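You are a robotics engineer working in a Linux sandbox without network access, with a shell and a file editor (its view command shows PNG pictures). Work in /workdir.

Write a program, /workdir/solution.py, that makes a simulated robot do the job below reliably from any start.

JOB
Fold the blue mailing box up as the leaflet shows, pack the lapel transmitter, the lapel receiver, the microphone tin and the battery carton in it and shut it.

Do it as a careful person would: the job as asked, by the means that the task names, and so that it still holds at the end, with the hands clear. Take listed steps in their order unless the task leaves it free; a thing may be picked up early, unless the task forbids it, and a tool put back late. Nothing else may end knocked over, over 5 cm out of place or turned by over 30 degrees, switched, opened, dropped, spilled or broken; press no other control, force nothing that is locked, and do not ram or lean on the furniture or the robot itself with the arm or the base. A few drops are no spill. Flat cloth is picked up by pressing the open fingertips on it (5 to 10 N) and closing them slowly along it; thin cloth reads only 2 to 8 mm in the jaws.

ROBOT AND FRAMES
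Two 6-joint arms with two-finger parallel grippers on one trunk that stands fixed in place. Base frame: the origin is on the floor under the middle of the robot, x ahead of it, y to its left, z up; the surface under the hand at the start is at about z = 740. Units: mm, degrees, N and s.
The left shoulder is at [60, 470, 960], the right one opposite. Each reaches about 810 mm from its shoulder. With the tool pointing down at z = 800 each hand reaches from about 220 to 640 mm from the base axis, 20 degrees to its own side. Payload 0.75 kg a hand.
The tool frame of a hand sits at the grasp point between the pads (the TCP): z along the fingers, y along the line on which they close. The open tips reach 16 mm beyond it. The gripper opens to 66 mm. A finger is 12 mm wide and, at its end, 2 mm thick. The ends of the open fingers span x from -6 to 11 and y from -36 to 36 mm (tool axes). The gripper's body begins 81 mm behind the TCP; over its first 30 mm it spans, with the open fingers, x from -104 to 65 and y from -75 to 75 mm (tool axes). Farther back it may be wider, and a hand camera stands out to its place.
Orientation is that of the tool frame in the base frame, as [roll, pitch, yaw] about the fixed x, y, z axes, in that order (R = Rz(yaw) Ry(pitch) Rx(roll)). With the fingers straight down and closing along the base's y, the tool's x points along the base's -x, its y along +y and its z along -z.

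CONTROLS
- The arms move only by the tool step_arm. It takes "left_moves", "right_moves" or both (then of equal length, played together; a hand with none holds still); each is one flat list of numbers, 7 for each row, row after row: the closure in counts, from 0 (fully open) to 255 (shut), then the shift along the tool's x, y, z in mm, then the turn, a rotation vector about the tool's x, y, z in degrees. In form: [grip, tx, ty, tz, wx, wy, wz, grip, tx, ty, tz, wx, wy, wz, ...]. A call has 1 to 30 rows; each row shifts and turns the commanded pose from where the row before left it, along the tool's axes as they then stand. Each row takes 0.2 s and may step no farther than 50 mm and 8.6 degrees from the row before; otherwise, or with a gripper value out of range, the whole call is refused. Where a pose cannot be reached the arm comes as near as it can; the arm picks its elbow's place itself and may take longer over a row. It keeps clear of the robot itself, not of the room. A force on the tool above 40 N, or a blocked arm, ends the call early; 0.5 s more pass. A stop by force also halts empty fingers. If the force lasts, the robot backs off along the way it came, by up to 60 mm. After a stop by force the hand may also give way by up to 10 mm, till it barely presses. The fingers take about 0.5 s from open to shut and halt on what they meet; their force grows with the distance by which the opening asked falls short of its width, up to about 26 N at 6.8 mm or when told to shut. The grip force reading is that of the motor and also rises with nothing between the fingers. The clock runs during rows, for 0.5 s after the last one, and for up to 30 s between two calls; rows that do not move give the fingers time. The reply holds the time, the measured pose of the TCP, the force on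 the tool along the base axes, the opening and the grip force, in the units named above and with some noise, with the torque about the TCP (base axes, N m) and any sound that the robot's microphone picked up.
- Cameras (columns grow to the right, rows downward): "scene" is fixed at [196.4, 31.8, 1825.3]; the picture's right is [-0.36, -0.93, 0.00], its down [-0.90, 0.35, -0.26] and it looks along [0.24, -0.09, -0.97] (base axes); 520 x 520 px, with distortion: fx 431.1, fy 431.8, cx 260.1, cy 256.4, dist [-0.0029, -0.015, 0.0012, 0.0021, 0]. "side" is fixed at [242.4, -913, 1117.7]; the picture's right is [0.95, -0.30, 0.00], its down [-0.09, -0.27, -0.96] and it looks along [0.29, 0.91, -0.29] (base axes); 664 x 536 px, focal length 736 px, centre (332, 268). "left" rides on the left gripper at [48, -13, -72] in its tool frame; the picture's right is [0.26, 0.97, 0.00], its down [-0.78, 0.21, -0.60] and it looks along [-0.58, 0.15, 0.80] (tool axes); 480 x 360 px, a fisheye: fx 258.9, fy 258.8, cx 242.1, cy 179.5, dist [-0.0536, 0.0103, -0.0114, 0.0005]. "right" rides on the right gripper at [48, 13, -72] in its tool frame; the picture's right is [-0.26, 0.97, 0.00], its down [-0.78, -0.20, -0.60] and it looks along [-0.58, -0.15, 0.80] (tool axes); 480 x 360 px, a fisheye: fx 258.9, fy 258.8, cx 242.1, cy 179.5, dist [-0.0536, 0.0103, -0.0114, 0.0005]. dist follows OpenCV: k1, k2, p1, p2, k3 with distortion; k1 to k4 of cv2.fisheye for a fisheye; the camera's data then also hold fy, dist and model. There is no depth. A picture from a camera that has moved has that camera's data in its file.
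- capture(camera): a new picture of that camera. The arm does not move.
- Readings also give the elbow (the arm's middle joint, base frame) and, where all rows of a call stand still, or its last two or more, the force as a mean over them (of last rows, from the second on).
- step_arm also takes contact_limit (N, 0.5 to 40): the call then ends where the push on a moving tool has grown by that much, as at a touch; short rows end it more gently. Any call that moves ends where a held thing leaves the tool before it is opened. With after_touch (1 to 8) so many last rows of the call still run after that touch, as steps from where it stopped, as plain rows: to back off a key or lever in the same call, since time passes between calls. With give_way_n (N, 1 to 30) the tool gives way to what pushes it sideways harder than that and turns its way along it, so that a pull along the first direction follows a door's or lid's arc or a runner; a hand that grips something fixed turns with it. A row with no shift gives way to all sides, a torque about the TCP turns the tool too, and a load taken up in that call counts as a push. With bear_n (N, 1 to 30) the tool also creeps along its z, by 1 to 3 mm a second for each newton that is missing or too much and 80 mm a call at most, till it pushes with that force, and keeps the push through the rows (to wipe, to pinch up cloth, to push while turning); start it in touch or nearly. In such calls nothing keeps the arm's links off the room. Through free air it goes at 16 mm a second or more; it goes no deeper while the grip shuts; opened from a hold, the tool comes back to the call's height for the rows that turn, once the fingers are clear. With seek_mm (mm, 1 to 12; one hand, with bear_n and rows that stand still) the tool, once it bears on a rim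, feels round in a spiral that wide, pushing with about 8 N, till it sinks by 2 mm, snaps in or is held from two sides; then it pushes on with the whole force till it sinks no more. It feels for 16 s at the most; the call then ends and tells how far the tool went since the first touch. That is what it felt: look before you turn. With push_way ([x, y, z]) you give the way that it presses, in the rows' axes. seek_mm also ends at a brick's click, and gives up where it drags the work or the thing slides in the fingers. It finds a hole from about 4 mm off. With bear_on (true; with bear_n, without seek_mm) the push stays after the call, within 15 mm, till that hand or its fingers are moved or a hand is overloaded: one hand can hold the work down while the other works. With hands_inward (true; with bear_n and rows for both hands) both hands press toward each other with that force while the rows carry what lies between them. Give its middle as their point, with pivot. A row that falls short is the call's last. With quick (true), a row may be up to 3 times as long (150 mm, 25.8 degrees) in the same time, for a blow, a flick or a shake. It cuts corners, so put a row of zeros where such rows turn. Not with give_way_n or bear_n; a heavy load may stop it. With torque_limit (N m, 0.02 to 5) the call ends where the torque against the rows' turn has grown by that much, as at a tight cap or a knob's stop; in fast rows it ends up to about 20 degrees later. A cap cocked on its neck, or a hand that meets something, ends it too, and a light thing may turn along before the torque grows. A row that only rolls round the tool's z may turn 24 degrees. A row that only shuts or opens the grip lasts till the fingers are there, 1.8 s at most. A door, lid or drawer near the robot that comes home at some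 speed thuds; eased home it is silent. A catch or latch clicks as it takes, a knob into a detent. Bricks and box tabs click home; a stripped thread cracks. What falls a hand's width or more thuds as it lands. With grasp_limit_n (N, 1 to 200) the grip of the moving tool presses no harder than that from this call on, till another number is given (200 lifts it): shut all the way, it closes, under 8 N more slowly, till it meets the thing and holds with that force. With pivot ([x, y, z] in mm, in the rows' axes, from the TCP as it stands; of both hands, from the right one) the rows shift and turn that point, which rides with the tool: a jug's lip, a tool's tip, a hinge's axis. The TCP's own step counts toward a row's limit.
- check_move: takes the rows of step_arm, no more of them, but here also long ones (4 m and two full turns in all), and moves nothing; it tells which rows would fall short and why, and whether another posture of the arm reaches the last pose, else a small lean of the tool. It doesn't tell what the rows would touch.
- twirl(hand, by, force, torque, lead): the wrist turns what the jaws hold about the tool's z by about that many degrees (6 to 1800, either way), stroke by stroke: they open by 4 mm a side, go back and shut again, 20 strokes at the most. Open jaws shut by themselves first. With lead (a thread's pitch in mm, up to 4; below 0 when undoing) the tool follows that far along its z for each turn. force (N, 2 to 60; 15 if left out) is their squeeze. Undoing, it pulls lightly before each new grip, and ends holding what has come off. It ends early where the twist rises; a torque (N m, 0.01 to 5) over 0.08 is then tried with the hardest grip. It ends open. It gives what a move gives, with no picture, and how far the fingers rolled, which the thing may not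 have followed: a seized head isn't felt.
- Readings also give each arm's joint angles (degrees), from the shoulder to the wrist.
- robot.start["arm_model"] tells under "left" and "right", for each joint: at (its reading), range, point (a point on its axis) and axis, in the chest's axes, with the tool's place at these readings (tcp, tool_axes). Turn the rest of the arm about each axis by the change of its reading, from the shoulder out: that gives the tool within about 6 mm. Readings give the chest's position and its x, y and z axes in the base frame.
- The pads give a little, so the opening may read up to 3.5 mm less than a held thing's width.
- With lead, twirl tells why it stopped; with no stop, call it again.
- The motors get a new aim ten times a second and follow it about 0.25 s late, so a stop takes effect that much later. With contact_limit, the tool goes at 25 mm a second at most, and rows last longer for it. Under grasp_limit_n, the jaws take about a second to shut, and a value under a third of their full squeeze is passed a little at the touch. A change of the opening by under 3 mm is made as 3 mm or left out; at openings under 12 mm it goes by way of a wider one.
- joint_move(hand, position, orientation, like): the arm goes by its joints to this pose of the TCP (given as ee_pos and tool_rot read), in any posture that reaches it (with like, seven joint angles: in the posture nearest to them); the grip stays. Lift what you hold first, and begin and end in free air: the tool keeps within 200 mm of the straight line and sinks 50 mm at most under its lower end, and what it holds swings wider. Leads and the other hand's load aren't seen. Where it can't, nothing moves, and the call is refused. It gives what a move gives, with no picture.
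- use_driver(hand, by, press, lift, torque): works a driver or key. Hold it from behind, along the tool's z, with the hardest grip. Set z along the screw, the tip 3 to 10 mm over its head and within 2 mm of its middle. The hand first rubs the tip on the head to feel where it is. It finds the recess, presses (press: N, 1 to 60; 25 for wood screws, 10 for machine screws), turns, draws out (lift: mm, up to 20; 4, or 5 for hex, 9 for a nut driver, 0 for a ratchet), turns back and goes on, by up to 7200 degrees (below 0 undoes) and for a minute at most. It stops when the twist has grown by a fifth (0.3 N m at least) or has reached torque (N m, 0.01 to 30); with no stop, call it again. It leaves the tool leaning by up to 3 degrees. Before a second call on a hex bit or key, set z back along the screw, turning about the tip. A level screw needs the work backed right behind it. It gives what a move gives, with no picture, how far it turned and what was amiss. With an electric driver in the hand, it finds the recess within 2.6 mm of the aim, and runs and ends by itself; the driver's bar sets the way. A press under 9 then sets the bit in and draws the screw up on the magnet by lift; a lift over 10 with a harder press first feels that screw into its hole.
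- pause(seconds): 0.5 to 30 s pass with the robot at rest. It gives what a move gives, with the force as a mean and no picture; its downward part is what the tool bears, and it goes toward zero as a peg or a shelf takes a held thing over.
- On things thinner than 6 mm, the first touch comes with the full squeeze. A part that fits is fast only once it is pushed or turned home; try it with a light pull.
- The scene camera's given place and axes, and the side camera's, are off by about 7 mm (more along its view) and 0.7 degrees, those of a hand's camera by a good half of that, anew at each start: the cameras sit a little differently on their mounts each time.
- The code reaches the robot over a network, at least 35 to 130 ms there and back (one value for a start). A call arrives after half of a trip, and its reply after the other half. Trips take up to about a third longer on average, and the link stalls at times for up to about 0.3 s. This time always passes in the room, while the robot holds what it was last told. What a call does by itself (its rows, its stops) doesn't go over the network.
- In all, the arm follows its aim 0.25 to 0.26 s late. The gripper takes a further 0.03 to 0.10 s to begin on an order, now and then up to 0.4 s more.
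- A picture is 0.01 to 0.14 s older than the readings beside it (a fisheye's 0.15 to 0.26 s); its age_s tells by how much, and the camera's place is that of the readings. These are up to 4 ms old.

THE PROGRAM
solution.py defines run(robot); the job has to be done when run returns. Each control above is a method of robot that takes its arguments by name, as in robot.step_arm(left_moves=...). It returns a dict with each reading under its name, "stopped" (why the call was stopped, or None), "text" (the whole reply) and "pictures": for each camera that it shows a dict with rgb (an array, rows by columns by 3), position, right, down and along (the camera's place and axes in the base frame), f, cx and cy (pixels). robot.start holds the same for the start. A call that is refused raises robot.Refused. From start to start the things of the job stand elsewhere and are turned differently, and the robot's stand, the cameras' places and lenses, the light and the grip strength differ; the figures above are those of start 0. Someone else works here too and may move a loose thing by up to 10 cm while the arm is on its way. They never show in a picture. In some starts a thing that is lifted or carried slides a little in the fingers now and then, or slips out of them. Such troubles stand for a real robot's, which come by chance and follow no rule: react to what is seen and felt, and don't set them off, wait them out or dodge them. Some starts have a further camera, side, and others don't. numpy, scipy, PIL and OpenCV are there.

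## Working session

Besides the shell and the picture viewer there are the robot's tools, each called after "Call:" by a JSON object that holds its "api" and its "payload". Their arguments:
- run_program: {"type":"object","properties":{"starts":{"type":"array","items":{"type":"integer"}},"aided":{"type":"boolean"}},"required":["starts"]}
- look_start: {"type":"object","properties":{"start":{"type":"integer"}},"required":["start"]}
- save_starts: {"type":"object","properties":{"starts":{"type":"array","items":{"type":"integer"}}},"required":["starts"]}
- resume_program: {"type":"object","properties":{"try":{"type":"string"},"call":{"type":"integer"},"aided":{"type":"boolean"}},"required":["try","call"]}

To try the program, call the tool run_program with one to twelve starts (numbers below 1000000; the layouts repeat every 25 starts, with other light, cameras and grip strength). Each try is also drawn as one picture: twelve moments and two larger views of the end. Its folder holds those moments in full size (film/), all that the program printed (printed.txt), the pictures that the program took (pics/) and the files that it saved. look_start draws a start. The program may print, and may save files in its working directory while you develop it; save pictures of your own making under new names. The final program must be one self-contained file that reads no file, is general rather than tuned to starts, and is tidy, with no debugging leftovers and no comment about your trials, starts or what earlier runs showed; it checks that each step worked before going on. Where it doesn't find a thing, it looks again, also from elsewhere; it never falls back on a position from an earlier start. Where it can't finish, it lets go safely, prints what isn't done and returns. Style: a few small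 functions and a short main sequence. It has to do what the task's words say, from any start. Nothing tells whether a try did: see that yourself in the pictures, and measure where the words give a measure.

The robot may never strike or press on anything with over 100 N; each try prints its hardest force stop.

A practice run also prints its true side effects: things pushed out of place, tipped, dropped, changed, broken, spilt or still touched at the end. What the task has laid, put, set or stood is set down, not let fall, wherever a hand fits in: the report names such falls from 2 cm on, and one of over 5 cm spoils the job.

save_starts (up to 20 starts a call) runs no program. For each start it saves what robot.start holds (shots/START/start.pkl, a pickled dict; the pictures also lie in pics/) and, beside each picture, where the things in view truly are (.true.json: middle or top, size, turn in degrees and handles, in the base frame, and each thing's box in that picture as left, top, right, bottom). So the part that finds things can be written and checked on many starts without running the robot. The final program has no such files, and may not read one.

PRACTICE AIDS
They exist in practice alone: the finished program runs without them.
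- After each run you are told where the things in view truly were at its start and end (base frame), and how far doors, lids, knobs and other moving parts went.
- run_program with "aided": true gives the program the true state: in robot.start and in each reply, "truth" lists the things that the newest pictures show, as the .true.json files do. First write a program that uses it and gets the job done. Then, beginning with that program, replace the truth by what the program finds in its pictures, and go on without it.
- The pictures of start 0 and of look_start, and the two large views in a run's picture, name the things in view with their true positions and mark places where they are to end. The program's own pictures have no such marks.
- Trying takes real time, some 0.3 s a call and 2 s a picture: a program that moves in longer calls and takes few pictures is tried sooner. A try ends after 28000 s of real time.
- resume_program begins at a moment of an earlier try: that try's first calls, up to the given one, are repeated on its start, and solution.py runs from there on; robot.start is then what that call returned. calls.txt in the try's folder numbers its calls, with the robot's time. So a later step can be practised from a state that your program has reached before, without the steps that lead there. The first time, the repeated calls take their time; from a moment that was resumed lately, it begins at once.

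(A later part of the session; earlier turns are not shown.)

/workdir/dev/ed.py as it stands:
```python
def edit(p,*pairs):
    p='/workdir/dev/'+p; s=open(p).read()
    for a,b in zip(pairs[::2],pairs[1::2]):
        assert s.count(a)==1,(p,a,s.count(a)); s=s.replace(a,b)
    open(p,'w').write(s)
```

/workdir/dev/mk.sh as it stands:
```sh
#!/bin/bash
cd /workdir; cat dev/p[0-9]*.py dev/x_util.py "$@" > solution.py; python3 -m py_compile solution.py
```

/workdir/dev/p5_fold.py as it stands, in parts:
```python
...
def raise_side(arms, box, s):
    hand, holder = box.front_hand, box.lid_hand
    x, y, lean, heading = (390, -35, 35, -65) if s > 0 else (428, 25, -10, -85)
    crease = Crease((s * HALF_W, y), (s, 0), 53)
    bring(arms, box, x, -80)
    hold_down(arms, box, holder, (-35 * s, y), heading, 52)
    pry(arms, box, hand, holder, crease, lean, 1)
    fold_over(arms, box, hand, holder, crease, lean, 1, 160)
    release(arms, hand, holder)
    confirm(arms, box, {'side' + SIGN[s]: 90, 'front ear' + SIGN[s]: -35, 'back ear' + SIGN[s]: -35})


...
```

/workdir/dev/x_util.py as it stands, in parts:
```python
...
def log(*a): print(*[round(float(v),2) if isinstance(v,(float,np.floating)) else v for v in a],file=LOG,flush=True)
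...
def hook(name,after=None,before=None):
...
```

```bash
cd /workdir; cat dev/p2_see.py dev/p3_calib.py; cat dev/e1.py; cat dev/lg2.sh; cat dev/ed.py
```

```text
# ---------------------------------------------------------------- pictures

def true_camera(pic, errors):
    if pic['name'] in HANDS:
        return correction(pic['name'], pic['joints'], errors) @ pic['given'] @ twist(errors[9:15])
    return pic['given'] @ twist(errors)


def clear_of_arms(arms, pic):
    """The mask of a picture's pixels that the robot doesn't hide."""
    rows, columns = np.indices(pic['rgb'].shape[:2])
    free = (np.hypot(columns - pic['cx'], rows - pic['cy']) < pic['f'] * 1.02).astype(np.uint8)
    for h, arm in arms.arm.items():
        hand = apply(arms.pose(h), hand_points(arms.width(h)))
        for points, radius in [(hand[:-len(BODY)], 4)] if h == pic['name'] else [(hand, 14), (arm_balls(h, arm.posture), 44)]:
            points = points[apply(inverse(pic['camera']), points)[:, 2] > radius]
            sizes = pic['f'] * radius / np.linalg.norm(points - pic['camera'][:3, 3], axis=1)
            for (u, v), size in zip(project(pic, pic['camera'], points), sizes):
                cv2.circle(free, (int(u), int(v)), int(size) + 1, 0, -1)
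    return free > 0


TABLE_POINTS = block((270, 600), (-520, 520), (TABLE, TABLE))


def colour_masks(arms, pic):
    """Sorts the pixels by their tint against that of the table's wood, whatever the light."""
    free = clear_of_arms(arms, pic)
    v = np.log(cv2.GaussianBlur(pic['rgb'].astype(np.float32), (0, 0), 0.6) + 8)
    table = sample(v * free[..., None], project(pic, pic['camera'], TABLE_POINTS[None]))[0]
    table = table[(table[:, 0] - table[:, 2] > 0.15) & (table[:, 0] > 4.2)]
    if len(table) > 40:
        arms.wood[pic['name']] = np.median(table, axis=0)
    v -= arms.wood.get(pic['name'], (5.1, 4.9, 4.65))
    red, blue, light = v[..., 0] - v[..., 1], v[..., 2] - v[..., 1], v[..., :2].mean(axis=2)
    wood = (np.abs(red) < 0.14) & (-0.24 < blue) & (blue < 0.16) & (light > -0.85)
    card = (red < -0.36) & (blue > 0.42)
    masks = {'wood': wood, 'card': card, 'thing': ~wood & ~card, 'red': red > 0.2, 'yellow': (blue < -0.3) & (light > -0.3),
             'green': (red < -0.31) & (blue < 0.27) & (light > -0.7), 'black': ~card & (light < -0.65),
             'grey': ~card & (red < -0.12) & (blue > 0.18) & (light > -0.55), 'seen': free}
    return {name: (mask & free).astype(np.float32) for name, mask in masks.items()}


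def look(arms, name='scene'):
    """A new picture, with its camera's true pose and its colours sorted."""
    pic = dict(arms.robot.capture(camera=name)['pictures'][name], name=name)
    pic['given'] = camera_pose(pic)
    if name in HANDS:
        pic['joints'] = arms.arm[name].angles(arms.last)
    pic['camera'] = true_camera(pic, arms.camera_errors[name])
    pic['colours'] = colour_masks(arms, pic)
    return pic


def sample(image, pixels):
    px = np.asarray(pixels, np.float32)
    return cv2.remap(image, px[..., 0], px[..., 1], cv2.INTER_LINEAR, borderMode=cv2.BORDER_CONSTANT)


class TopView:
    """A picture's colours, laid out on a patch of a level plane."""

    def __init__(self, pic, centre, span, mm, z=TABLE):
        self.eye, self.mm, self.z = pic['camera'][:3, 3], mm, z
        self.corner = np.asarray(centre[:2], float) - np.asarray(span) / 2
        grid = np.stack(np.meshgrid(*(np.arange(0, s, mm) for s in span), [z], indexing='ij'), -1)[:, :, 0]
        pixels = project(pic, pic['camera'], grid + np.r_[self.corner, 0])
        self.colour = {name: sample(mask, pixels) for name, mask in pic['colours'].items()}

    def draw(self, outlines, margin=0, around=None):
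        """The mask of some outlines, grown by a margin: on this view, or as a kernel around a point."""
        corner, shape = self.corner, self.colour['seen'].shape
        if around is not None:
            half = np.ceil((np.abs(np.concatenate(outlines) - around).max(axis=0) + margin) / self.mm).astype(int) + 1
            corner, shape = around - half * self.mm, 2 * half + 1
        mask = np.zeros(shape, np.uint8)
        for outline in outlines:
            points = np.round((outline - corner)[:, ::-1] / self.mm * 8).astype(np.int32)
            cv2.fillPoly(mask, [points], 1, shift=3)
            if margin:
                cv2.polylines(mask, [points], True, 1, int(2 * margin / self.mm), shift=3)
        return mask.astype(np.float32)

    def card(self):
        """The card's mask, without the blue floor beyond the table."""
        wood = cv2.morphologyEx((self.colour['wood'] > 0.7).astype(np.uint8), cv2.MORPH_OPEN, np.ones((3, 3)))
        table = np.zeros(wood.shape, np.float32)
        if wood.any():
            cv2.fillConvexPoly(table, cv2.convexHull(cv2.findNonZero(wood)), 1)
        return self.colour['card'] * table

    def peak(self, scores):
        """The highest score and its place."""
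        return scores.max(), self.corner + self.mm * np.array(np.unravel_index(scores.argmax(), scores.shape))


def summed(image, kernel):
    return cv2.filter2D(image, -1, kernel, borderType=cv2.BORDER_CONSTANT)


# ---------------------------------------------------------------- seeing the box

def outline_samples(spacing=7.0):
    """Points along the panels' borders: panel, place on the blank, and direction of the border."""
    names, points, along = [], [], []
    for name, (_, _, _, outline) in PANELS.items():
        corners = np.array(outline, float)
        for a, b in zip(corners, np.roll(corners, -1, axis=0)):
            n = max(1, int(np.linalg.norm(b - a) / spacing))
            for k in range(n):
                names.append(name)
                points.append(a + (b - a) * (k + 0.5) / n)
                along.append(unit(b - a))
    return np.array([list(PANELS).index(n) for n in names]), np.array(points), np.array(along)


EDGE_PANEL, EDGE_POINT, EDGE_ALONG = outline_samples()


def edge_points(folds):
    """The borders' points in the box's frame, their directions, and the step from there to the card's face."""
    T = np.array(list(panel_frames(folds).values()))[EDGE_PANEL]
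    half = T[:, :3, 2] * CARD / 2
    return (np.einsum('nij,nj->ni', T[:, :3, :2], EDGE_POINT) + T[:, :3, 3] + half,
            np.einsum('nij,nj->ni', T[:, :3, :2], EDGE_ALONG), half)


def silhouette(pic, camera, folds):
    """The box's mask in a picture, with the camera given in the box's frame."""
    h, w = pic['rgb'].shape[:2]
    mask = np.zeros((h * 2, w * 2), np.uint8)
    for name, T in panel_frames(folds).items():
        corners = np.array(PANELS[name][3], float)
        border = np.concatenate([np.linspace(a, b, 10, endpoint=False) for a, b in zip(corners, np.roll(corners, -1, 0))])
        for z in (0, CARD):
            px = project(pic, camera, apply(T, np.c_[border, np.full(len(border), z)]))
            cv2.fillPoly(mask, [np.round(np.clip(px * 2 + 0.5, -5000, 5000) * 8).astype(np.int32)], 1, shift=3)
    return cv2.resize(mask.astype(np.float32), (w, h), interpolation=cv2.INTER_AREA)


def match_edges(pic, camera, folds, reach):
    """For the points of the box's silhouette: where card turns to wood within reach of them.
    Gives their numbers, the face they lie on, the picture's normals and the pixels found."""
    middle, along, half = edge_points(folds)
    px = project(pic, camera, middle)
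    tangent = project(pic, camera, middle + along) - px
    normal = np.c_[tangent[:, 1], -tangent[:, 0]] / (np.linalg.norm(tangent, axis=1, keepdims=True) + 1e-9)
    face = np.sum((project(pic, camera, middle + half) - px) * normal, axis=1)
    mask = silhouette(pic, camera, folds)
    probe = (np.abs(face)[:, None] + np.array([2.0, 4.0, 7.0]))[..., None] * normal[:, None]
    ahead, behind = sample(mask, px[:, None] + probe), sample(mask, px[:, None] - probe)
    out = np.where(ahead.max(1) < 0.3, 1, 0) - np.where(behind.max(1) < 0.3, 1, 0)
    normal = normal * out[:, None]
    start = px + np.abs(face)[:, None] * normal
    steps = np.arange(-reach - 4, reach + 4.01, 0.5)
    across = start[:, None] + steps[None, :, None] * normal[:, None]
    card, wood = (sample(pic['colours'][name], across) > 0.5 for name in ('card', 'wood'))
    red = sample(pic['rgb'][..., 0].astype(np.float32), across)
    edge = card[:, :-14] & card[:, 2:-12] & wood[:, 12:-2] & wood[:, 14:]
    rise = np.where(edge, red[:, 9:-5] - red[:, 5:-9], 0) * np.exp(-0.5 * (steps[7:-7] / (0.8 * reach + 1))**2)
    best = rise.argmax(axis=1)
    good = np.flatnonzero((out != 0) & (rise.max(axis=1) > 8) & (apply(inverse(camera), middle)[:, 2] > 25))
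    window = red[good[:, None], best[good, None] + np.arange(15)]
    low, high = window[:, :3].mean(1, keepdims=True), window[:, -3:].mean(1, keepdims=True)
    share = np.clip((window - low) / np.maximum(high - low, 1), 0, 1)
    offset = steps[best[good] + 14] + 0.25 - 0.5 * share.sum(axis=1)
    return good, np.sign(face * out)[good], normal[good], start[good] + offset[:, None] * normal[good]


def edge_errors(pic, camera, folds, match):
    good, face, normal, found = match
    middle, _, half = edge_points(folds) if folds else FLAT_EDGES
    return np.sum((project(pic, camera, middle[good] + face[:, None] * half[good]) - found) * normal, axis=1)


FLAT_EDGES = edge_points({})


def fit_edges(views, x, reaches):
    """Fits unknowns x, each in units of its likely size, to the box's edges. A view is a picture, the
    numbers of its unknowns, and a function of them that gives the camera in the box's frame and the folds.
    Gives the unknowns, and for each view the errors that are left, in pixels."""
    for reach in reaches:
        matches = [match_edges(pic, *model(x[own]), reach) for pic, own, model in views]
        for _ in range(2):
            stiffness, pull, left = 0.5 * np.eye(len(x)), 0.5 * x, []
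            for (pic, own, model), match in zip(views, matches):
                errors = edge_errors(pic, *model(x[own]), match)
                slopes = np.array([edge_errors(pic, *model(x[own] + step), match) - errors
                                   for step in 0.01 * np.eye(len(own))]) / 0.01
                weighted = slopes / (1 + (errors / max(0.7, reach / 4))**2)
                stiffness[np.ix_(own, own)] += weighted @ slopes.T
                pull[own] += weighted @ errors
                left.append(errors)
            x = x - np.linalg.solve(stiffness, pull)
    return x, left


def search_box(pic, box, yaws, states=({},)):
    """Notes the place and the folds, among these yaws and states, with which the box covers most card and least wood."""
    view = TopView(pic, (450, 0), (800, 1300), 3.0)
    evidence, found = view.card() - view.colour['wood'], []
    for yaw, state in product(yaws, states):
        folds = {**box.folds, **state}
        kernel = view.draw(box.outlines(view.eye, folds, np.r_[box.place[:2], yaw]), around=box.place[:2])
        score, place = view.peak(summed(evidence, kernel))
        found.append((score, np.r_[place, yaw], folds))
    _, box.place, box.folds = max(found, key=lambda f: f[0])


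def fit_box(pic, box):
    """Refines the box's place by its edges. Gives the angles that its folds seem to have."""
    start, names = box.place.copy(), list(box.folds)

    def model(v):
        return (inverse(box.pose(start + v[:3] * (10, 10, 3))) @ pic['camera'],
                {name: box.folds[name] + 6 * change for name, change in zip(names, v[3:])})
    x, (errors,) = fit_edges([(pic, np.arange(3 + len(names)), model)], np.zeros(3 + len(names)), (6, 4, 2))
    if np.sum(np.abs(errors) < 1) < 25:
        raise Trouble('the box cannot be made out')
    box.place = start + x[:3] * (10, 10, 3)
    return model(x)[1]


def locate(arms, box, states=({},)):
    """Finds the box anew with the scene camera. Gives that picture."""
    pic = look(arms)
    search_box(pic, box, box.place[2] + np.arange(-30, 31, 3), states)
    fit_box(pic, box)
    return pic


def find_blank(arms):
    park(arms)
    pic, box = look(arms), Box((400, 0, 0), 1)
    search_box(pic, box, np.arange(-180, 180, 3))
    if abs(box.place[2]) > 90:
        box = Box((*box.place[:2], wrap(box.place[2] + 180)), -1)
    fit_box(pic, box)
    return box


def still_covered(pic, box, panel):
    """Of the table that a panel should have left bare, the share that card still covers."""
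    view = TopView(pic, box.place, (600, 900), 2.0)
    flat = box.outlines(view.eye, {})[list(PANELS).index(panel)]
    bare = view.draw([flat]) * (1 - view.draw(box.outlines(view.eye, box.folds), 6))
    card, wood = np.sum(bare * view.card()), np.sum(bare * view.colour['wood'])
    return card / max(card + wood, 30)


# ---------------------------------------------------------------- calibration

ARM_ERROR_SIZES = np.r_[0.4, 0.5, 0.6, 1.0, 2.5, 3.5, 6, 6, 4, 3, 3, 4, 0.4, 0.4, 0.4]
SCENE_ERROR_SIZES = np.r_[4, 4, 8, 0.3, 0.3, 0.5]
PLACE_ERROR_SIZES = np.r_[30, 30, 3]
SURVEY_POSES = ((40, 200, 0, 55, 0), (60, 120, -25, 50, -60), (40, 130, 0, 80, -90),
                (0, 100, 0, 50, 0), (40, 130, 0, 75, 90), (20, 150, 25, 50, 60))


def survey_pictures(arms, hand, box):
    """Pictures of the flat blank from a hand in several postures."""
    centre = np.minimum(apply(box.pose(), (0, 60, 0)), (440, np.inf, np.inf))
    s, heading, pics = SIDE[hand], bearing(hand, centre), []
    for back, height, turn, slope, roll in SURVEY_POSES:
        T = frame(centre + rot(UP, heading + s * turn) @ (-back, 0, height), tool_axes(heading + s * turn, slope, s * roll))
        while joints_for(hand, T)[1] < 25:
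            T[:3, 3] -= rot(UP, heading) @ (10, 0, 0)
        while joints_for(hand, T)[0][4] < 14:
            T = turn_about(T[:3, 3], rot(UP, heading)[:, 1], 4) @ T
        arms.travel({hand: Mark(T, width=OPEN)}, clear=TABLE + 80, rest=2)
        pics.append(look(arms, hand))
    park(arms, hand)
    return pics


def calibrate(arms, box, surveys):
    """Fits both arms' joint offsets, the three cameras' mounts and the blank's places to the surveys."""
    sizes = np.r_[ARM_ERROR_SIZES, ARM_ERROR_SIZES, SCENE_ERROR_SIZES, np.tile(PLACE_ERROR_SIZES, len(surveys))]
    numbers = {'left': np.arange(15), 'right': np.arange(15, 30), 'scene': np.arange(30, 36)}

    def view(pic, k, place):
        own = np.r_[numbers[pic['name']], 36 + 3 * k + np.arange(3)]
        return pic, own, lambda v: (
            inverse(box.pose(place + (v * sizes[own])[-3:])) @ true_camera(pic, (v * sizes[own])[:-3]), {})
    known = np.concatenate([arms.camera_errors[name] for name in numbers] + [np.zeros(3 * len(surveys))])
    x, left = fit_edges([view(pic, k, place) for k, (place, pics) in enumerate(surveys) for pic in pics],
                        known / sizes, (50, 40, 25, 12, 6, 3) if len(surveys) == 1 else (8, 3))
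    x *= sizes
    names = [pic['name'] for _, pics in surveys for pic in pics]
    for name in numbers:
        errors = np.concatenate([e for e, n in zip(left, names) if n == name])
        if np.sum(np.abs(errors) < 1) < (60 if name == 'scene' else 250):
            raise Trouble('the %s camera does not agree with the blank' % name)
    for h, arm in arms.arm.items():
        arm.errors = x[numbers[h][:9]]
        arm.meant = arms.pose(h)
        arm.posture = arm.strained = arm.joints(arm.meant)
    arms.camera_errors = {name: x[own] for name, own in numbers.items()}
    arms.surveys = [(place + change, pics) for (place, pics), change in zip(surveys, x[36:].reshape(-1, 3))]
    box.place = arms.surveys[-1][0].copy()


def survey(arms, box):
    """Learns where the hands and cameras truly are, with the flat blank as the gauge."""
    pics, place = [locate(arms, box)], box.place.copy()
    for hand in HANDS:
        pics += survey_pictures(arms, hand, box)
    locate(arms, box)
    if np.abs(box.place - place).max() > 2:
        raise Trouble('the blank was moved during the survey')
    calibrate(arms, box, arms.surveys + [(place, pics)])
VERBOSE[0]=0
def _placed(r,A,item,goal,*a,**k):
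    t=TRUTH.get(item.name); b=TRUTH.get('box'); box=STATE['box']
    if t and 'floor' in k: log('  placed off',np.round((np.array(t['centre'][:2])-b['centre'][:2])-(goal[:2]-box.place[:2])))
hook('carry',_placed)
def _tm(s,paths,*a,**k):
    _move(s,paths,*a,**k); fn=traceback.extract_stack()[-2].name
    if fn=='tuck_flap' and len(paths)==2 and 'truth' in s.robot.start: lidstate(s,STATE['box'],'tuck')
Arms.move=_tm
#!/bin/bash
# only the unusual
for r in "$@"; do echo -n "== $r: "; /workdir/dev/lg.sh $r | sed -e 's/spot [a-z]* [a-z]* \(0\.[7-9][0-9]\|1\.00\) \[[^]]*\] err \[[^]]*\]; //g; s/spot \([a-z]*\) \([a-z]*\) \(0\.[5-6][0-9]\) \[[^]]*\] err \[[^]]*\]; /~\1 \2 \3; /g; s/  *[LR]\(wing\|side\)=8[0-9]//g; s/  *flap=6[0-9]//g;  s/[0-9]* \(find_blank\|survey\|clr [a-z]*\|survey_work_place\|turn_ears -\?1\|raise_back\|bring_between_hands\);\? ok\( d[0-9]\)\? *; //g; s/[0-9]* pack [a-z]*; off \(\[[^]]*\]\); ok[^;]*;/\1/g; s/[0-9]* tuck B.L.F \([0-9 ]*\) w[^;]*;/t \1;/g; s/ d[0-9]//g; s/raise_//g; s/!! call //g; s/Trouble(.//g; s/\. / /g; s/\.]/]/g; s/spot [a-z]* [a-z]* -\?0.[0-2][0-9] NOT FOUND; /nf /g; s/[0-9]* \(side -\?1\|wing -\?1\|flap\) ok \(L[0-9]*\) *;/\2/g; s/[0-9]* roll_front; [0-9]* click; ok[^;]*;/rf/' | cut -c1-1500; done
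def edit(p,*pairs):
    p='/workdir/dev/'+p; s=open(p).read()
    for a,b in zip(pairs[::2],pairs[1::2]):
        assert s.count(a)==1,(p,a,s.count(a)); s=s.replace(a,b)
    open(p,'w').write(s)
```

```bash
cd /workdir; cat dev/lg.sh; cat dev/x_util.py | head -150; ls runs | tail -30; dev/lg.sh 113_start79 | cut -c1-2500
```

```text
#!/bin/bash
# lg.sh RUN [from-pattern]
R=/workdir/runs/$1; cat $R/log.txt | grep -v "held thing left\|^  calib" | sed -e 's/ [LR][BF]ear=\(8[2-9]\|9[0-2]\|-3[5-9]\|-4[0-4]\)//g; s/ [LR]side=\(8[8-9]\|9[0-5]\)//g; s/ [LR]wing=\(8[7-9]\|9[0-2]\)//g; s/ \(Fw\|inw\|wtop\)=\(88\|89\|90\|91\)//g; s/ flap=5[5-9]//; s/ lid=[2-5]\b//; s/\.0\b//g; s/  */ /g; s/\[ /[/g; s/ |\s*$//; s/the force on the tool passed its limit at/F/; s/(the readings.*//; s/{.heard.: .click, click.} None/click/' | cut -c1-170 | sed -n "/${2:-^}/,\$p" | awk '/^>/{if(p)print p; p=$0; next} /^< ok/{print p" "$0; p=""; next} {if(p)print p; p=""; print} END{if(p)print p}' | sed -e 's/^> //; s/< ok [0-9]*s/ok/; s/clear_away/clr/; s/lapel \|microphone \|battery //; s/ d0//; s/\(ok[^[]*\)\[[-0-9, ]*\] -\?[0-9]*/\1/; s/placed off/off/; s/ *$//' | tr '\n' ';' | sed 's/; */; /g'; echo; cat $R/printed.txt | tail -5


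# ================================================================ DEV ONLY
import pickle, os, time, functools, json, traceback
FLOG=open("forces.txt","a")
np.set_printoptions(precision=1,suppress=True,linewidth=200)
SHORT={'left':'L','right':'R','front':'F','back':'B','wall':'w','lid wing':'wing','inner':'in','lid flap':'flap',' ':''}
LOG=open('log.txt','a'); TRUTH={}; BASE=[0]; STATE={}; VERBOSE=[1]
def truth(r): return {t['name'].replace('blue mailing box','box').replace('box ',''):t for t in r.get('truth',[])}
def short(k):
    for a,b in SHORT.items(): k=k.replace(a,b)
    return k
def angles(t=None):
    t=TRUTH if t is None else t; b=t.get('box',{})
    return '%s %s%s '%(b.get('centre',[0])[:2],b.get('yaw'),' tilt %s'%b['tilt'] if b.get('tilt') else '')+' '.join('%s=%d'%(short(k),round(v['now'])) for k,v in sorted(t.items()) if 'now' in v and abs(v['now'])>1.5)
def log(*a): print(*[round(float(v),2) if isinstance(v,(float,np.floating)) else v for v in a],file=LOG,flush=True)
def ncall(A): return BASE[0]+A.robot._n-1
class Spy:
    def __init__(s,r): s.__dict__['r']=r
    def __getattr__(s,k): return getattr(s.r,k)
    def capture(s,**kw):
        r=s.r.capture(**kw); t=truth(r)
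        if kw['camera']=='scene': TRUTH.clear()
        TRUTH.update(t); return r
    def step_arm(s,**kw):
        r=s.r.step_arm(**kw)
        fn=[f.name for f in traceback.extract_stack()[:-1] if f.name not in('send','play','move','_wmove','travel','g','logged','attempt','run','<module>','resume')][-3:]
        print(json.dumps([BASE[0]+s.r._n-1,fn,[h+'_moves' in kw for h in HANDS]]+[[np.round(r[h+'_contact_force'],1).tolist(),np.round(STATE['A'].arm[h].push,1).tolist() if 'A' in STATE else 0,r[h+'_joint angles'],r[h+'_width'],np.round((STATE['A'].arm[h].pose(r)-STATE['A'].arm[h].meant)[:3,3],1).tolist() if 'A' in STATE else 0] for h in HANDS]),file=FLOG,flush=True)
        odd={k:v for k,v in r.items() if k not in STD and not k.startswith(('left_','right_')) and 'joints allow' not in k}
        if odd or r['stopped']: log('!! call',BASE[0]+s.r._n-1,str(odd)[:110],str(r['stopped'])[:80])
        return r
STD=('stops so far','stopped','text','clock','chest position','chest axes','truth','pictures')
def true_place():
    t=TRUTH; b=t['box']; ys=[]
    for k,v in t.items():
        if k in('front wall','back wall') and 'axis' in v:
            a=np.degrees(np.arctan2(v['axis'][1],v['axis'][0])); ys.append(b['yaw']+(a-b['yaw']+90)%180-90)
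    return np.r_[b['centre'][:2],wrap(2*np.mean(ys+[b['yaw']]))/2]
def hook(name,after=None,before=None):
    f=globals()[name]
    @functools.wraps(f)
    def g(*a,**k):
        if before: before(*a,**k)
        r=f(*a,**k)
        if after: after(r,*a,**k)
        return r
    globals()[name]=g
def snap(A,tag):
    A.robot.capture(camera='scene'); log('#',ncall(A),tag,angles())
def _fit(r,pic,box):
    if VERBOSE[0]: log('  fit',pic['name'],box.place,'err',box.place-true_place() if 'box' in TRUTH else '',' '.join('%s=%d'%(k,v) for k,v in r.items() if 'ear' not in k) if VERBOSE[0]>1 else '','|',angles() if VERBOSE[0]>1 else '')
hook('fit_box',_fit)
hook('calibrate',lambda r,A,box,s:log('  calib',A.arm['left'].errors,A.arm['right'].errors,'place err',box.place-true_place() if 'box' in TRUTH else ''))
hook('still_covered',lambda r,pic,box,p:log('  covered',p,r) if r>0.05 else 0)
def _spot(r,pic,it,*a):
    t=TRUTH.get(it.name)
    if VERBOSE[0] or not r or STATE['score']<0.75 or (t and np.abs(it.place[:2]-t['centre'][:2]).max()>9): log('  spot',pic['name'],it.name.split()[1],'%.2f'%STATE['score'],it.place if r else 'NOT FOUND','err' if t and r else '',np.r_[it.place[:2]-t['centre'][:2],0 if it.round else wrap(2*(it.place[2]-t['yaw']-90))/2] if t and r else '')
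hook('spot_item',_spot); hook('match_item',lambda r,*a:STATE.update(score=r[0]))
hook('check_held',before=lambda A,h,it:log('  held',A.width(h),A.last[h+'_grip_force']) if VERBOSE[0] else 0)
hook('drag',before=lambda A,box,goal:log('  drag',box.place,'->',goal) if VERBOSE[0] else STATE.update(drags=STATE.get('drags',0)+1))
def save(A,name,*rest):
    d={k:v for k,v in A.__dict__.items() if k not in('robot','last','surveys')}
    d['arm']={h:a.__dict__ for h,a in A.arm.items()}
    pickle.dump((d,STATE['box'].__dict__,[i.place for i in STATE['items']],ncall(A)),open('%s.pkl'%name,'wb'))
def restore(robot,path):
    A=Arms.__new__(Arms); d,b,pl,BASE[0]=pickle.load(open('/workdir/runs/'+path+'.pkl','rb')); A.__dict__.update(d); A.robot,A.last,A.surveys=Spy(robot),robot.start,[]
    for h in HANDS: a=Arm.__new__(Arm); a.__dict__.update(d['arm'][h]); a.__dict__.setdefault('adrift',False); A.arm[h]=a
    if 'left_ee_pos' not in A.last: A.last=robot.pause(seconds=0.5)
    box=Box.__new__(Box); box.__dict__.update(b); items=microphone_set()
    for i,p in zip(items,pl): i.place=p
    STATE.update(box=box,items=items,A=A); A.__dict__.setdefault("holder",None); A.__dict__.setdefault("camera_errors",dict({h:A.arm[h].errors.copy() for h in HANDS},scene=d.get("scene_errors"))); return A,box,items
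hook('plan',before=lambda box,items:STATE.update(box=box,items=items))
_attempt=attempt
def attempt(arms,step,*a):
    STATE['A']=arms
    if not isinstance(arms.robot,Spy): arms.robot=Spy(arms.robot)
    def logged(arms,*a):
        n=ncall(arms); t0=time.time()
        if 'box' in STATE: save(arms,'c%d'%n)
        log('>',n,step.__name__,*[getattr(x,'name',x) for x in a if not isinstance(x,(Box,list))])
        try: r=step(arms,*a)
        except Exception as e: log('TROUBLE',ncall(arms),repr(e)[:150],angles()); raise
        log('< ok %ds d%d%s'%(time.time()-t0,STATE.pop('drags',0),STATE.pop('lifts','')),angles()); return r
    return _attempt(arms,logged,*a)
def resume(robot,path,first,last=99):
    A,box,items=restore(robot,path)
    try:
        for st in plan(box,items)[first:last]: attempt(A,*st[1:])
    except Trouble as e: log('GAVE UP',e)
    return A,box,items
WATCH={}
_move=Arms.move
def _wmove(s,paths,*a,**k):
    _move(s,paths,*a,**k)
    fn=[f.name for f in traceback.extract_stack()[:-1]][-1]
    if fn in WATCH:
        for c in WATCH[fn]: s.robot.capture(camera=c)
        log('#',ncall(s),fn,'w',[s.width(h) for h in paths],angles())
Arms.move=_wmove
def lidstate(A,box,tag):
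    A.robot.capture(camera='scene'); t=TRUTH; g=lambda k:round(t[k]['now']) if k in t else -999
    B=inverse(box.pose()); out=[]
    for h in (box.lid_hand,box.front_hand):
        out+=['|',apply(B,apply(A.pose(h),(3.5,0,15))).round(),'e',(B[:3,:3]@(A.pose(h)-A.arm[h].meant)[:3,3]).round()]
    log(ncall(A),tag,'B/L/F',g('back wall'),g('lid'),g('lid flap'),'w',g('left lid wing'),g('right lid wing'),t['box']['centre'][:2],t['box'].get('tilt',''),'lidz',t.get('lid',{}).get('centre',[0,0,0])[2],*out)
def lidwatch(box,names,cams=()):
    def m(s,paths,*a,**k):
        _move(s,paths,*a,**k); fn=traceback.extract_stack()[-2].name
        if fn in names:
            for c in cams: s.robot.capture(camera=c)
            lidstate(s,box,fn[:5])
    Arms.move=m
111_start28
111_start31
111_start37
111_start43
111_start44
111_start47
111_start48
112_start57
112_start59
112_start61
112_start62
112_start63
112_start66
112_start68
112_start72
113_start75
113_start76
113_start77
113_start79
113_start80
113_start83
113_start85
113_start89
113_start90
113_start92
113_start97
113_start99
114_start97
115_start97
116_start97
0 find_blank ok; 4 survey ok; 34 clr transmitter ok; 50 clr receiver ok; 63 clr tin ok; 76 clr carton ok; 89 survey_work_place ok d2; 134 raise_side 1 ok L10; 174 raise_side -1 ok d1 L7; 215 turn_ears -1; TROUBLE 228 Trouble('an ear does not go round') [436, -84] -1; 234 turn_ears -1 ok d2; 269 turn_ears 1 ok d2; 304 roll_front; !! call 338 click; ok d1; 350 raise_back ok d1; 378 raise_wing 1 ok d1 L9; 421 raise_wing -1 ok d1 L6; 461 raise_flap ok d1 L5  flap=62; 492 bring_between_hands ok d2  flap=61; 507 pack transmitter; off [-1. -1.]; ok  flap=61; 521 pack receiver; off [-2. -1.]; ok  flap=61; 535 pack tin; off [-2. -4.]; ok  flap=61; 549 pack carton; off [-4. -5.];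 ok  flap=61; 563 shut; 590 tuck B/L/F 90 73 114 w 88 88 [415, -25] 0 | [-2. 10. 81.] e [-2. -2. -1.] | [-3. -64. 59.] e [-3. -1. -5.]; 592 tuck B/L/F 90 76 113 w 88 88 [415, -25] 0 | [-2. 10. 78.] e [-2. -0. 0.] | [-2. -65. 62.] e [-1. -1. -2.]; 594 tuck B/L/F 89 79 111 w 88 88 [415, -25] 0 | [-2. 9. 74.] e [-2. -0. 0.] | [0. -67. 62.] e [0. -1. -2.]; ok  flap=85; 
```

```bash
cd /workdir; for r in runs/11[23]_*; do echo -n "$(basename $r): "; grep -A8 "^> [0-9]* \(turn_ears -1\|raise_back\)" -B1 $r/log.txt | grep "^< ok" | head -3 | grep -o "[LR]side=[0-9]*" | tr '\n' ' '; tail -1 $r/log.txt | grep -o "[LR]side=[0-9]*\|[LR][BF]ear=[0-9]*\|Bw=[0-9]*\|lid=[0-9]*\|flap=[0-9]*\|[LR]wing=[0-9]*" | tr '\n' ' '; echo; done | sed 's/side=//g; s/ear=//g; s/wing=/w/g'
```

```text
112_start57: L94 L88 R88 L88 R88 LF90 flap=85 
112_start59: L94 L88 R88 L89 R89 LF90 flap=85 
112_start61: R94 L87 R88 L89 R88 Bw=88 RB90 RF90 
112_start62: L94 L87 R88 L89 R88 LF90 flap=85 
112_start63: R94 L88 R88 L88 R89 RB90 RF90 
112_start66: R95 L87 R88 L88 R89 Bw=88 RB90 RF90 
112_start68: L94 L88 R88 L87 R88 LF90 flap=85 
112_start72: L95 L88 R88 LB LF87 L84 RB90 RF84 R87 
113_start75: L95 L87 R88 L88 R88 LB90 LF90 flap=86 
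113_start76: L95 L88 R87 L88 R88 LB90 LF90 flap=86 
113_start77: L94 L88 R88 L88 R88 LF90 flap=85 
113_start79: L94 L88 R88 L89 R89 LB90 LF90 flap=85 
113_start80: L94 L87 R88 L88 R88 LB90 LF90 flap=86 
113_start83: L94 L88 R88 L88 R89 LB90 LF90 flap=86 
113_start85: L95 L88 R88 L88 R88 LF90 flap=86 
113_start89: R95 L87 R88 L88 R88 flap=86 RF90 
113_start90: L94 L87 R88 L88 R89 LF90 flap=86 
113_start92: L94 L88 R88 L88 R88 LF90 flap=85 
113_start97: L95 L88 R87 L88 R88 Bw=43 LB86 LF90 L90 RB87 RF90 R90 
113_start99: L94 L88 R88 L89 R88 LB90 LF90 flap=86 
```

```bash
cd /workdir; cp -r dev/old6 /tmp/ 2>/dev/null; mkdir -p dev/old7; cp dev/p[0-9]*.py dev/old7/; python3 - <<'E'
import sys; sys.path.insert(0,'dev')
from ed import edit
edit('p5_fold.py',"crease, lean, 1, 160)","crease, lean, 1, 154)")
E
cat > dev/e1.py <<'E'
VERBOSE[0]=0
def _placed(r,A,item,goal,*a,**k):
    t=TRUTH.get(item.name); b=TRUTH.get('box'); box=STATE['box']
    if t and b and 'floor' in k: log('  placed off',np.round((np.array(t['centre'][:2])-b['centre'][:2])-(goal[:2]-box.place[:2])))
hook('carry',_placed)
E
dev/mk.sh dev/x_lift.py dev/e1.py; cat dev/x_lift.py
```

```text
_h=heading_of; LIFT=[]; DETAIL=[0]
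def heading_of(v):
    r=_h(v)
    if len(v)==2 and traceback.extract_stack()[-2].name=='lift_edge':
        x=''
        if DETAIL[0]:
            STATE['A'].robot.capture(camera='scene'); x='('+'/'.join('%.0f'%TRUTH[k]['now'] if k in TRUTH else '?' for k in DETAIL[0])+')'
        LIFT.append('%.0f,%.0f'%(r,np.linalg.norm(v))+x)
    return r
def _le(r,A,box,hand,crease,axes,tip,force):
    if DETAIL[0] or not r: log('  lift',force,'OK' if r else 'MISS',' '.join(LIFT))
    else: STATE['lifts']=STATE.get('lifts','')+' L%d'%len(LIFT)
    LIFT.clear()
hook('lift_edge',_le)
```

Call:
{"api": "run_program", "payload": {"starts": [120,121,122,123,124,125,126,127,128,129,130,131], "aided": true}}

```text
start 120: the program ran to its end; ended at 1243 s after 583 calls; force stops 1, the hardest at 40 N; side effects: none; picture: runs/117_start120/film.png
truly, at the start (base frame, mm): blue mailing box middle [387.0, -3.0, 741.0], turned -12.0 degrees; lapel transmitter middle [469.0, -381.0, 750.0], turned 83.0 degrees; blue mailing box inside top [388.0, -1.0, 743.0], turned -12.0 degrees; lapel receiver middle [306.0, -387.0, 750.0], turned 83.0 degrees; microphone tin middle [625.0, 282.0, 749.0], turned -61.0 degrees; battery carton middle [307.0, 420.0, 748.0], turned 77.0 degrees; blue mailing box lid middle [432.0, 204.0, 741.0], turned to 0.0 degrees (shut 90.0, open 0.0); blue mailing box back wall middle [410.0, 103.0, 741.0], turned to -0.0 degrees (shut 90.0, open 0.0); blue mailing box inner wall middle [352.0, -167.0, 741.0], turned to -0.0 degrees (shut 90.0, open 0.0); blue mailing box left lid wing middle [318.0, 231.0, 741.0], turned to 0.0 degrees (shut 90.0, open 0.0); blue mailing box wall top middle [358.0, -138.0, 741.0], turned to -0.0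 degrees (shut 90.0, open 0.0); blue mailing box front wall middle [365.0, -109.0, 741.0], turned to -0.0 degrees (shut 90.0, open 0.0); blue mailing box left back ear middle [285.0, 129.0, 741.0], turned to 0.0 degrees (shut 90.0, open 0.0); blue mailing box right front ear middle [490.0, -135.0, 741.0], turned to -0.0 degrees (shut 90.0, open 0.0); blue mailing box lid flap middle [452.0, 300.0, 741.0], turned to 0.0 degrees (shut 90.0, open 0.0); blue mailing box right lid wing middle [547.0, 182.0, 741.0], turned to 0.0 degrees (shut 90.0, open 0.0)
truly, at the end (base frame, mm): blue mailing box middle [403.0, -14.0, 741.0], turned 2.0 degrees; lapel transmitter middle [441.0, -37.0, 753.0], turned 92.0 degrees; blue mailing box inside top [403.0, -12.0, 743.0], turned 2.0 degrees; lapel receiver middle [354.0, -40.0, 753.0], turned 96.0 degrees; microphone tin middle [437.0, 21.0, 752.0], turned -86.0 degrees; battery carton middle [356.0, 13.0, 751.0], turned 92.0 degrees; blue mailing box left front ear middle [333.0, -95.0, 768.0], turned to 89.6 degrees (shut 90.0, open 0.0); blue mailing box wall top middle [405.0, -92.0, 795.0], turned to 90.2 degrees (shut 90.0, open 0.0); blue mailing box front wall middle [406.0, -96.0, 768.0], turned to 89.5 degrees (shut 90.0, open 0.0); blue mailing box inner wall middle [405.0, -88.0, 768.0], turned to 89.0 degrees (shut 90.0, open 0.0); blue mailing box left back ear middle [328.0, 62.0, 768.0], turned to 89.5 degrees (shut 90.0, open 0.0); blue mailing box lid flap middle [405.0, -84.0, 767.0], turned to 85.4 degrees (shut 90.0, open 0.0)
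truly, parts that move: blue mailing box lid turns from 90 (shut) to 0 (open) degrees: 0 at the start, -0.3 to 94.3 on the way, 94.3 at the end; blue mailing box back wall turns from 90 (shut) to 0 (open) degrees: -0 at the start, -0.2 to 90.5 on the way, 87.7 at the end; blue mailing box inner wall turns from 90 (shut) to 0 (open) degrees: -0 at the start, -0 to 110.1 on the way, 89 at the end; blue mailing box left lid wing turns from 90 (shut) to 0 (open) degrees: 0 at the start, 0 to 148.1 on the way, 88.1 at the end; blue mailing box wall top turns from 90 (shut) to 0 (open) degrees: -0 at the start, -0 to 97.2 on the way, 90.2 at the end; blue mailing box front wall turns from 90 (shut) to 0 (open) degrees: -0 at the start, -0 to 90.5 on the way, 89.5 at the end; blue mailing box left back ear turns from 90 (shut) to 0 (open) degrees: 0 at the start, -56.4 to 154.4 on the way, 89.5 at the end; blue mailing box right front ear turns from 90 (shut) to 0 (open) degrees: -0 at the start, -66.5 to 150.9 on the way, 89.6 at the end

start 121: the program ran to its end; ended at 1231 s after 587 calls; force stops 1, the hardest at 40 N; side effects: none; picture: runs/117_start121/film.png
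truly, at the start (base frame, mm): blue mailing box middle [417.0, -71.0, 741.0], turned -10.0 degrees; lapel transmitter middle [543.0, -464.0, 750.0], turned -22.0 degrees; blue mailing box inside top [417.0, -69.0, 743.0], turned -10.0 degrees; lapel receiver middle [383.0, -479.0, 750.0], turned -144.0 degrees; microphone tin middle [646.0, 277.0, 749.0], turned -33.0 degrees; battery carton middle [352.0, 304.0, 748.0], turned 107.0 degrees; blue mailing box inner wall middle [387.0, -235.0, 741.0], turned to -0.0 degrees (shut 90.0, open 0.0); blue mailing box wall top middle [392.0, -207.0, 741.0], turned to -0.0 degrees (shut 90.0, open 0.0); blue mailing box front wall middle [397.0, -177.0, 741.0], turned to -0.0 degrees (shut 90.0, open 0.0); blue mailing box left front ear middle [271.0, -153.0, 741.0], turned to -0.0 degrees (shut 90.0, open 0.0); blue mailing box left back ear middle [310.0, 58.0, 741.0], turned to 0.0 degrees (shut 90.0, open 0.0); blue mailing box left lid wing middle [340.0, 162.0, 741.0], turned to 0.0 degrees (shut 90.0, open 0.0); blue mailing box right front ear middle [523.0, -199.0, 741.0], turned to -0.0 degrees (shut 90.0, open 0.0); blue mailing box back wall middle [436.0, 36.0, 741.0], turned to -0.0 degrees (shut 90.0, open 0.0); blue mailing box lid middle [454.0, 137.0, 741.0], turned to 0.0 degrees (shut 90.0, open 0.0); blue mailing box left side middle [290.0, -48.0, 741.0], turned to 0.0 degrees (shut 90.0, open 0.0)
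truly, at the end (base frame, mm): blue mailing box middle [403.0, -10.0, 741.0], turned 1.0 degrees; lapel transmitter middle [447.0, -30.0, 753.0], turned -88.0 degrees; blue mailing box inside top [403.0, -8.0, 743.0], turned 1.0 degrees; lapel receiver middle [365.0, -35.0, 753.0], turned -89.0 degrees; microphone tin middle [439.0, 26.0, 752.0], turned -62.0 degrees; battery carton middle [359.0, 19.0, 751.0], turned 89.0 degrees; blue mailing box left front ear middle [332.0, -89.0, 768.0], turned to 89.6 degrees (shut 90.0, open 0.0); blue mailing box wall top middle [404.0, -88.0, 794.0], turned to 91.0 degrees (shut 90.0, open 0.0); blue mailing box left back ear middle [330.0, 68.0, 768.0], turned to 89.5 degrees (shut 90.0, open 0.0); blue mailing box front wall middle [404.0, -91.0, 768.0], turned to 89.5 degrees (shut 90.0, open 0.0); blue mailing box inner wall middle [404.0, -84.0, 768.0], turned to 88.2 degrees (shut 90.0, open 0.0)
truly, parts that move: blue mailing box inner wall turns from 90 (shut) to 0 (open) degrees: -0 at the start, -0 to 109.6 on the way, 88.2 at the end; blue mailing box wall top turns from 90 (shut) to 0 (open) degrees: -0 at the start, -0 to 97.2 on the way, 91 at the end; blue mailing box front wall turns from 90 (shut) to 0 (open) degrees: -0 at the start, -0 to 90.5 on the way, 89.5 at the end; blue mailing box left front ear turns from 90 (shut) to 0 (open) degrees: -0 at the start, -52.4 to 151.2 on the way, 89.6 at the end; blue mailing box left back ear turns from 90 (shut) to 0 (open) degrees: 0 at the start, -52.3 to 155.3 on the way, 89.5 at the end; blue mailing box left lid wing turns from 90 (shut) to 0 (open) degrees: 0 at the start, 0 to 147.3 on the way, 88.1 at the end; blue mailing box right front ear turns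 from 90 (shut) to 0 (open) degrees: -0 at the start, -67.3 to 150.3 on the way, 89.6 at the end; blue mailing box back wall turns from 90 (shut) to 0 (open) degrees: -0 at the start, -0.1 to 90.5 on the way, 88 at the end

start 122: the program ran to its end; ended at 1219 s after 582 calls; force stops 0; side effects: none; picture: runs/117_start122/film.png
truly, at the start (base frame, mm): blue mailing box middle [411.0, -75.0, 741.0], turned 25.0 degrees; lapel transmitter middle [605.0, -430.0, 750.0], turned 44.0 degrees; blue mailing box inside top [410.0, -73.0, 743.0], turned 25.0 degrees; lapel receiver middle [377.0, -322.0, 750.0], turned 25.0 degrees; microphone tin middle [400.0, 299.0, 749.0], turned 74.0 degrees; battery carton middle [596.0, 369.0, 748.0], turned -138.0 degrees; blue mailing box left front ear middle [340.0, -226.0, 741.0], turned to -0.0 degrees (shut 90.0, open 0.0); blue mailing box lid middle [321.0, 117.0, 741.0], turned to -0.0 degrees (shut 90.0, open 0.0); blue mailing box left side middle [294.0, -129.0, 741.0], turned to 0.0 degrees (shut 90.0, open 0.0); blue mailing box front wall middle [456.0, -173.0, 741.0], turned to -0.0 degrees (shut 90.0, open 0.0); blue mailing box wall top middle [469.0, -200.0, 741.0], turned to -0.0 degrees (shut 90.0, open 0.0); blue mailing box lid flap middle [279.0, 206.0, 741.0], turned to 0.0 degrees (shut 90.0, open 0.0); blue mailing box right lid wing middle [426.0, 170.0, 741.0], turned to 0.0 degrees (shut 90.0, open 0.0); blue mailing box inner wall middle [482.0, -226.0, 741.0], turned to -0.0 degrees (shut 90.0, open 0.0); blue mailing box back wall middle [365.0, 23.0, 741.0], turned to -0.0 degrees (shut 90.0, open 0.0); blue mailing box left lid wing middle [213.0, 70.0, 741.0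], turned to 0.0 degrees (shut 90.0, open 0.0)
truly, at the end (base frame, mm): blue mailing box middle [403.0, -13.0, 741.0], turned 2.0 degrees; lapel transmitter middle [437.0, -36.0, 753.0], turned 90.0 degrees; blue mailing box inside top [403.0, -11.0, 743.0], turned 2.0 degrees; lapel receiver middle [354.0, -39.0, 753.0], turned 91.0 degrees; microphone tin middle [440.0, 24.0, 752.0], turned 16.0 degrees; battery carton middle [358.0, 15.0, 751.0], turned -89.0 degrees; blue mailing box left front ear middle [334.0, -93.0, 768.0], turned to 89.6 degrees (shut 90.0, open 0.0); blue mailing box wall top middle [406.0, -91.0, 795.0], turned to 89.9 degrees (shut 90.0, open 0.0); blue mailing box front wall middle [406.0, -94.0, 768.0], turned to 89.5 degrees (shut 90.0, open 0.0); blue mailing box inner wall middle [406.0, -87.0, 768.0], turned to 89.3 degrees (shut 90.0, open 0.0); blue mailing box left back ear middle [329.0, 64.0, 768.0], turned to 89.5 degrees (shut 90.0, open 0.0); blue mailing box lid flap middle [405.0, -83.0, 766.0], turned to 85.1 degrees (shut 90.0, open 0.0)
truly, parts that move: blue mailing box left front ear turns from 90 (shut) to 0 (open) degrees: -0 at the start, -61.6 to 151.4 on the way, 89.6 at the end; blue mailing box lid turns from 90 (shut) to 0 (open) degrees: -0 at the start, -1.2 to 94.7 on the way, 94.7 at the end; blue mailing box left side turns from 90 (shut) to 0 (open) degrees: 0 at the start, 0 to 155.8 on the way, 89.8 at the end; blue mailing box front wall turns from 90 (shut) to 0 (open) degrees: -0 at the start, -0 to 90.5 on the way, 89.5 at the end; blue mailing box wall top turns from 90 (shut) to 0 (open) degrees: -0 at the start, -0 to 97.4 on the way, 89.9 at the end; blue mailing box lid flap turns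 from 90 (shut) to 0 (open) degrees: 0 at the start, 0 to 119.6 on the way, 85.1 at the end; blue mailing box right lid wing turns from 90 (shut) to 0 (open) degrees: 0 at the start, 0 to 160.1 on the way, 89.5 at the end; blue mailing box inner wall turns from 90 (shut) to 0 (open) degrees: -0 at the start, -0 to 111.1 on the way, 89.3 at the end

start 123: the program ran to its end; ended at 1216 s after 579 calls; force stops 0; side effects: none; picture: runs/117_start123/film.png
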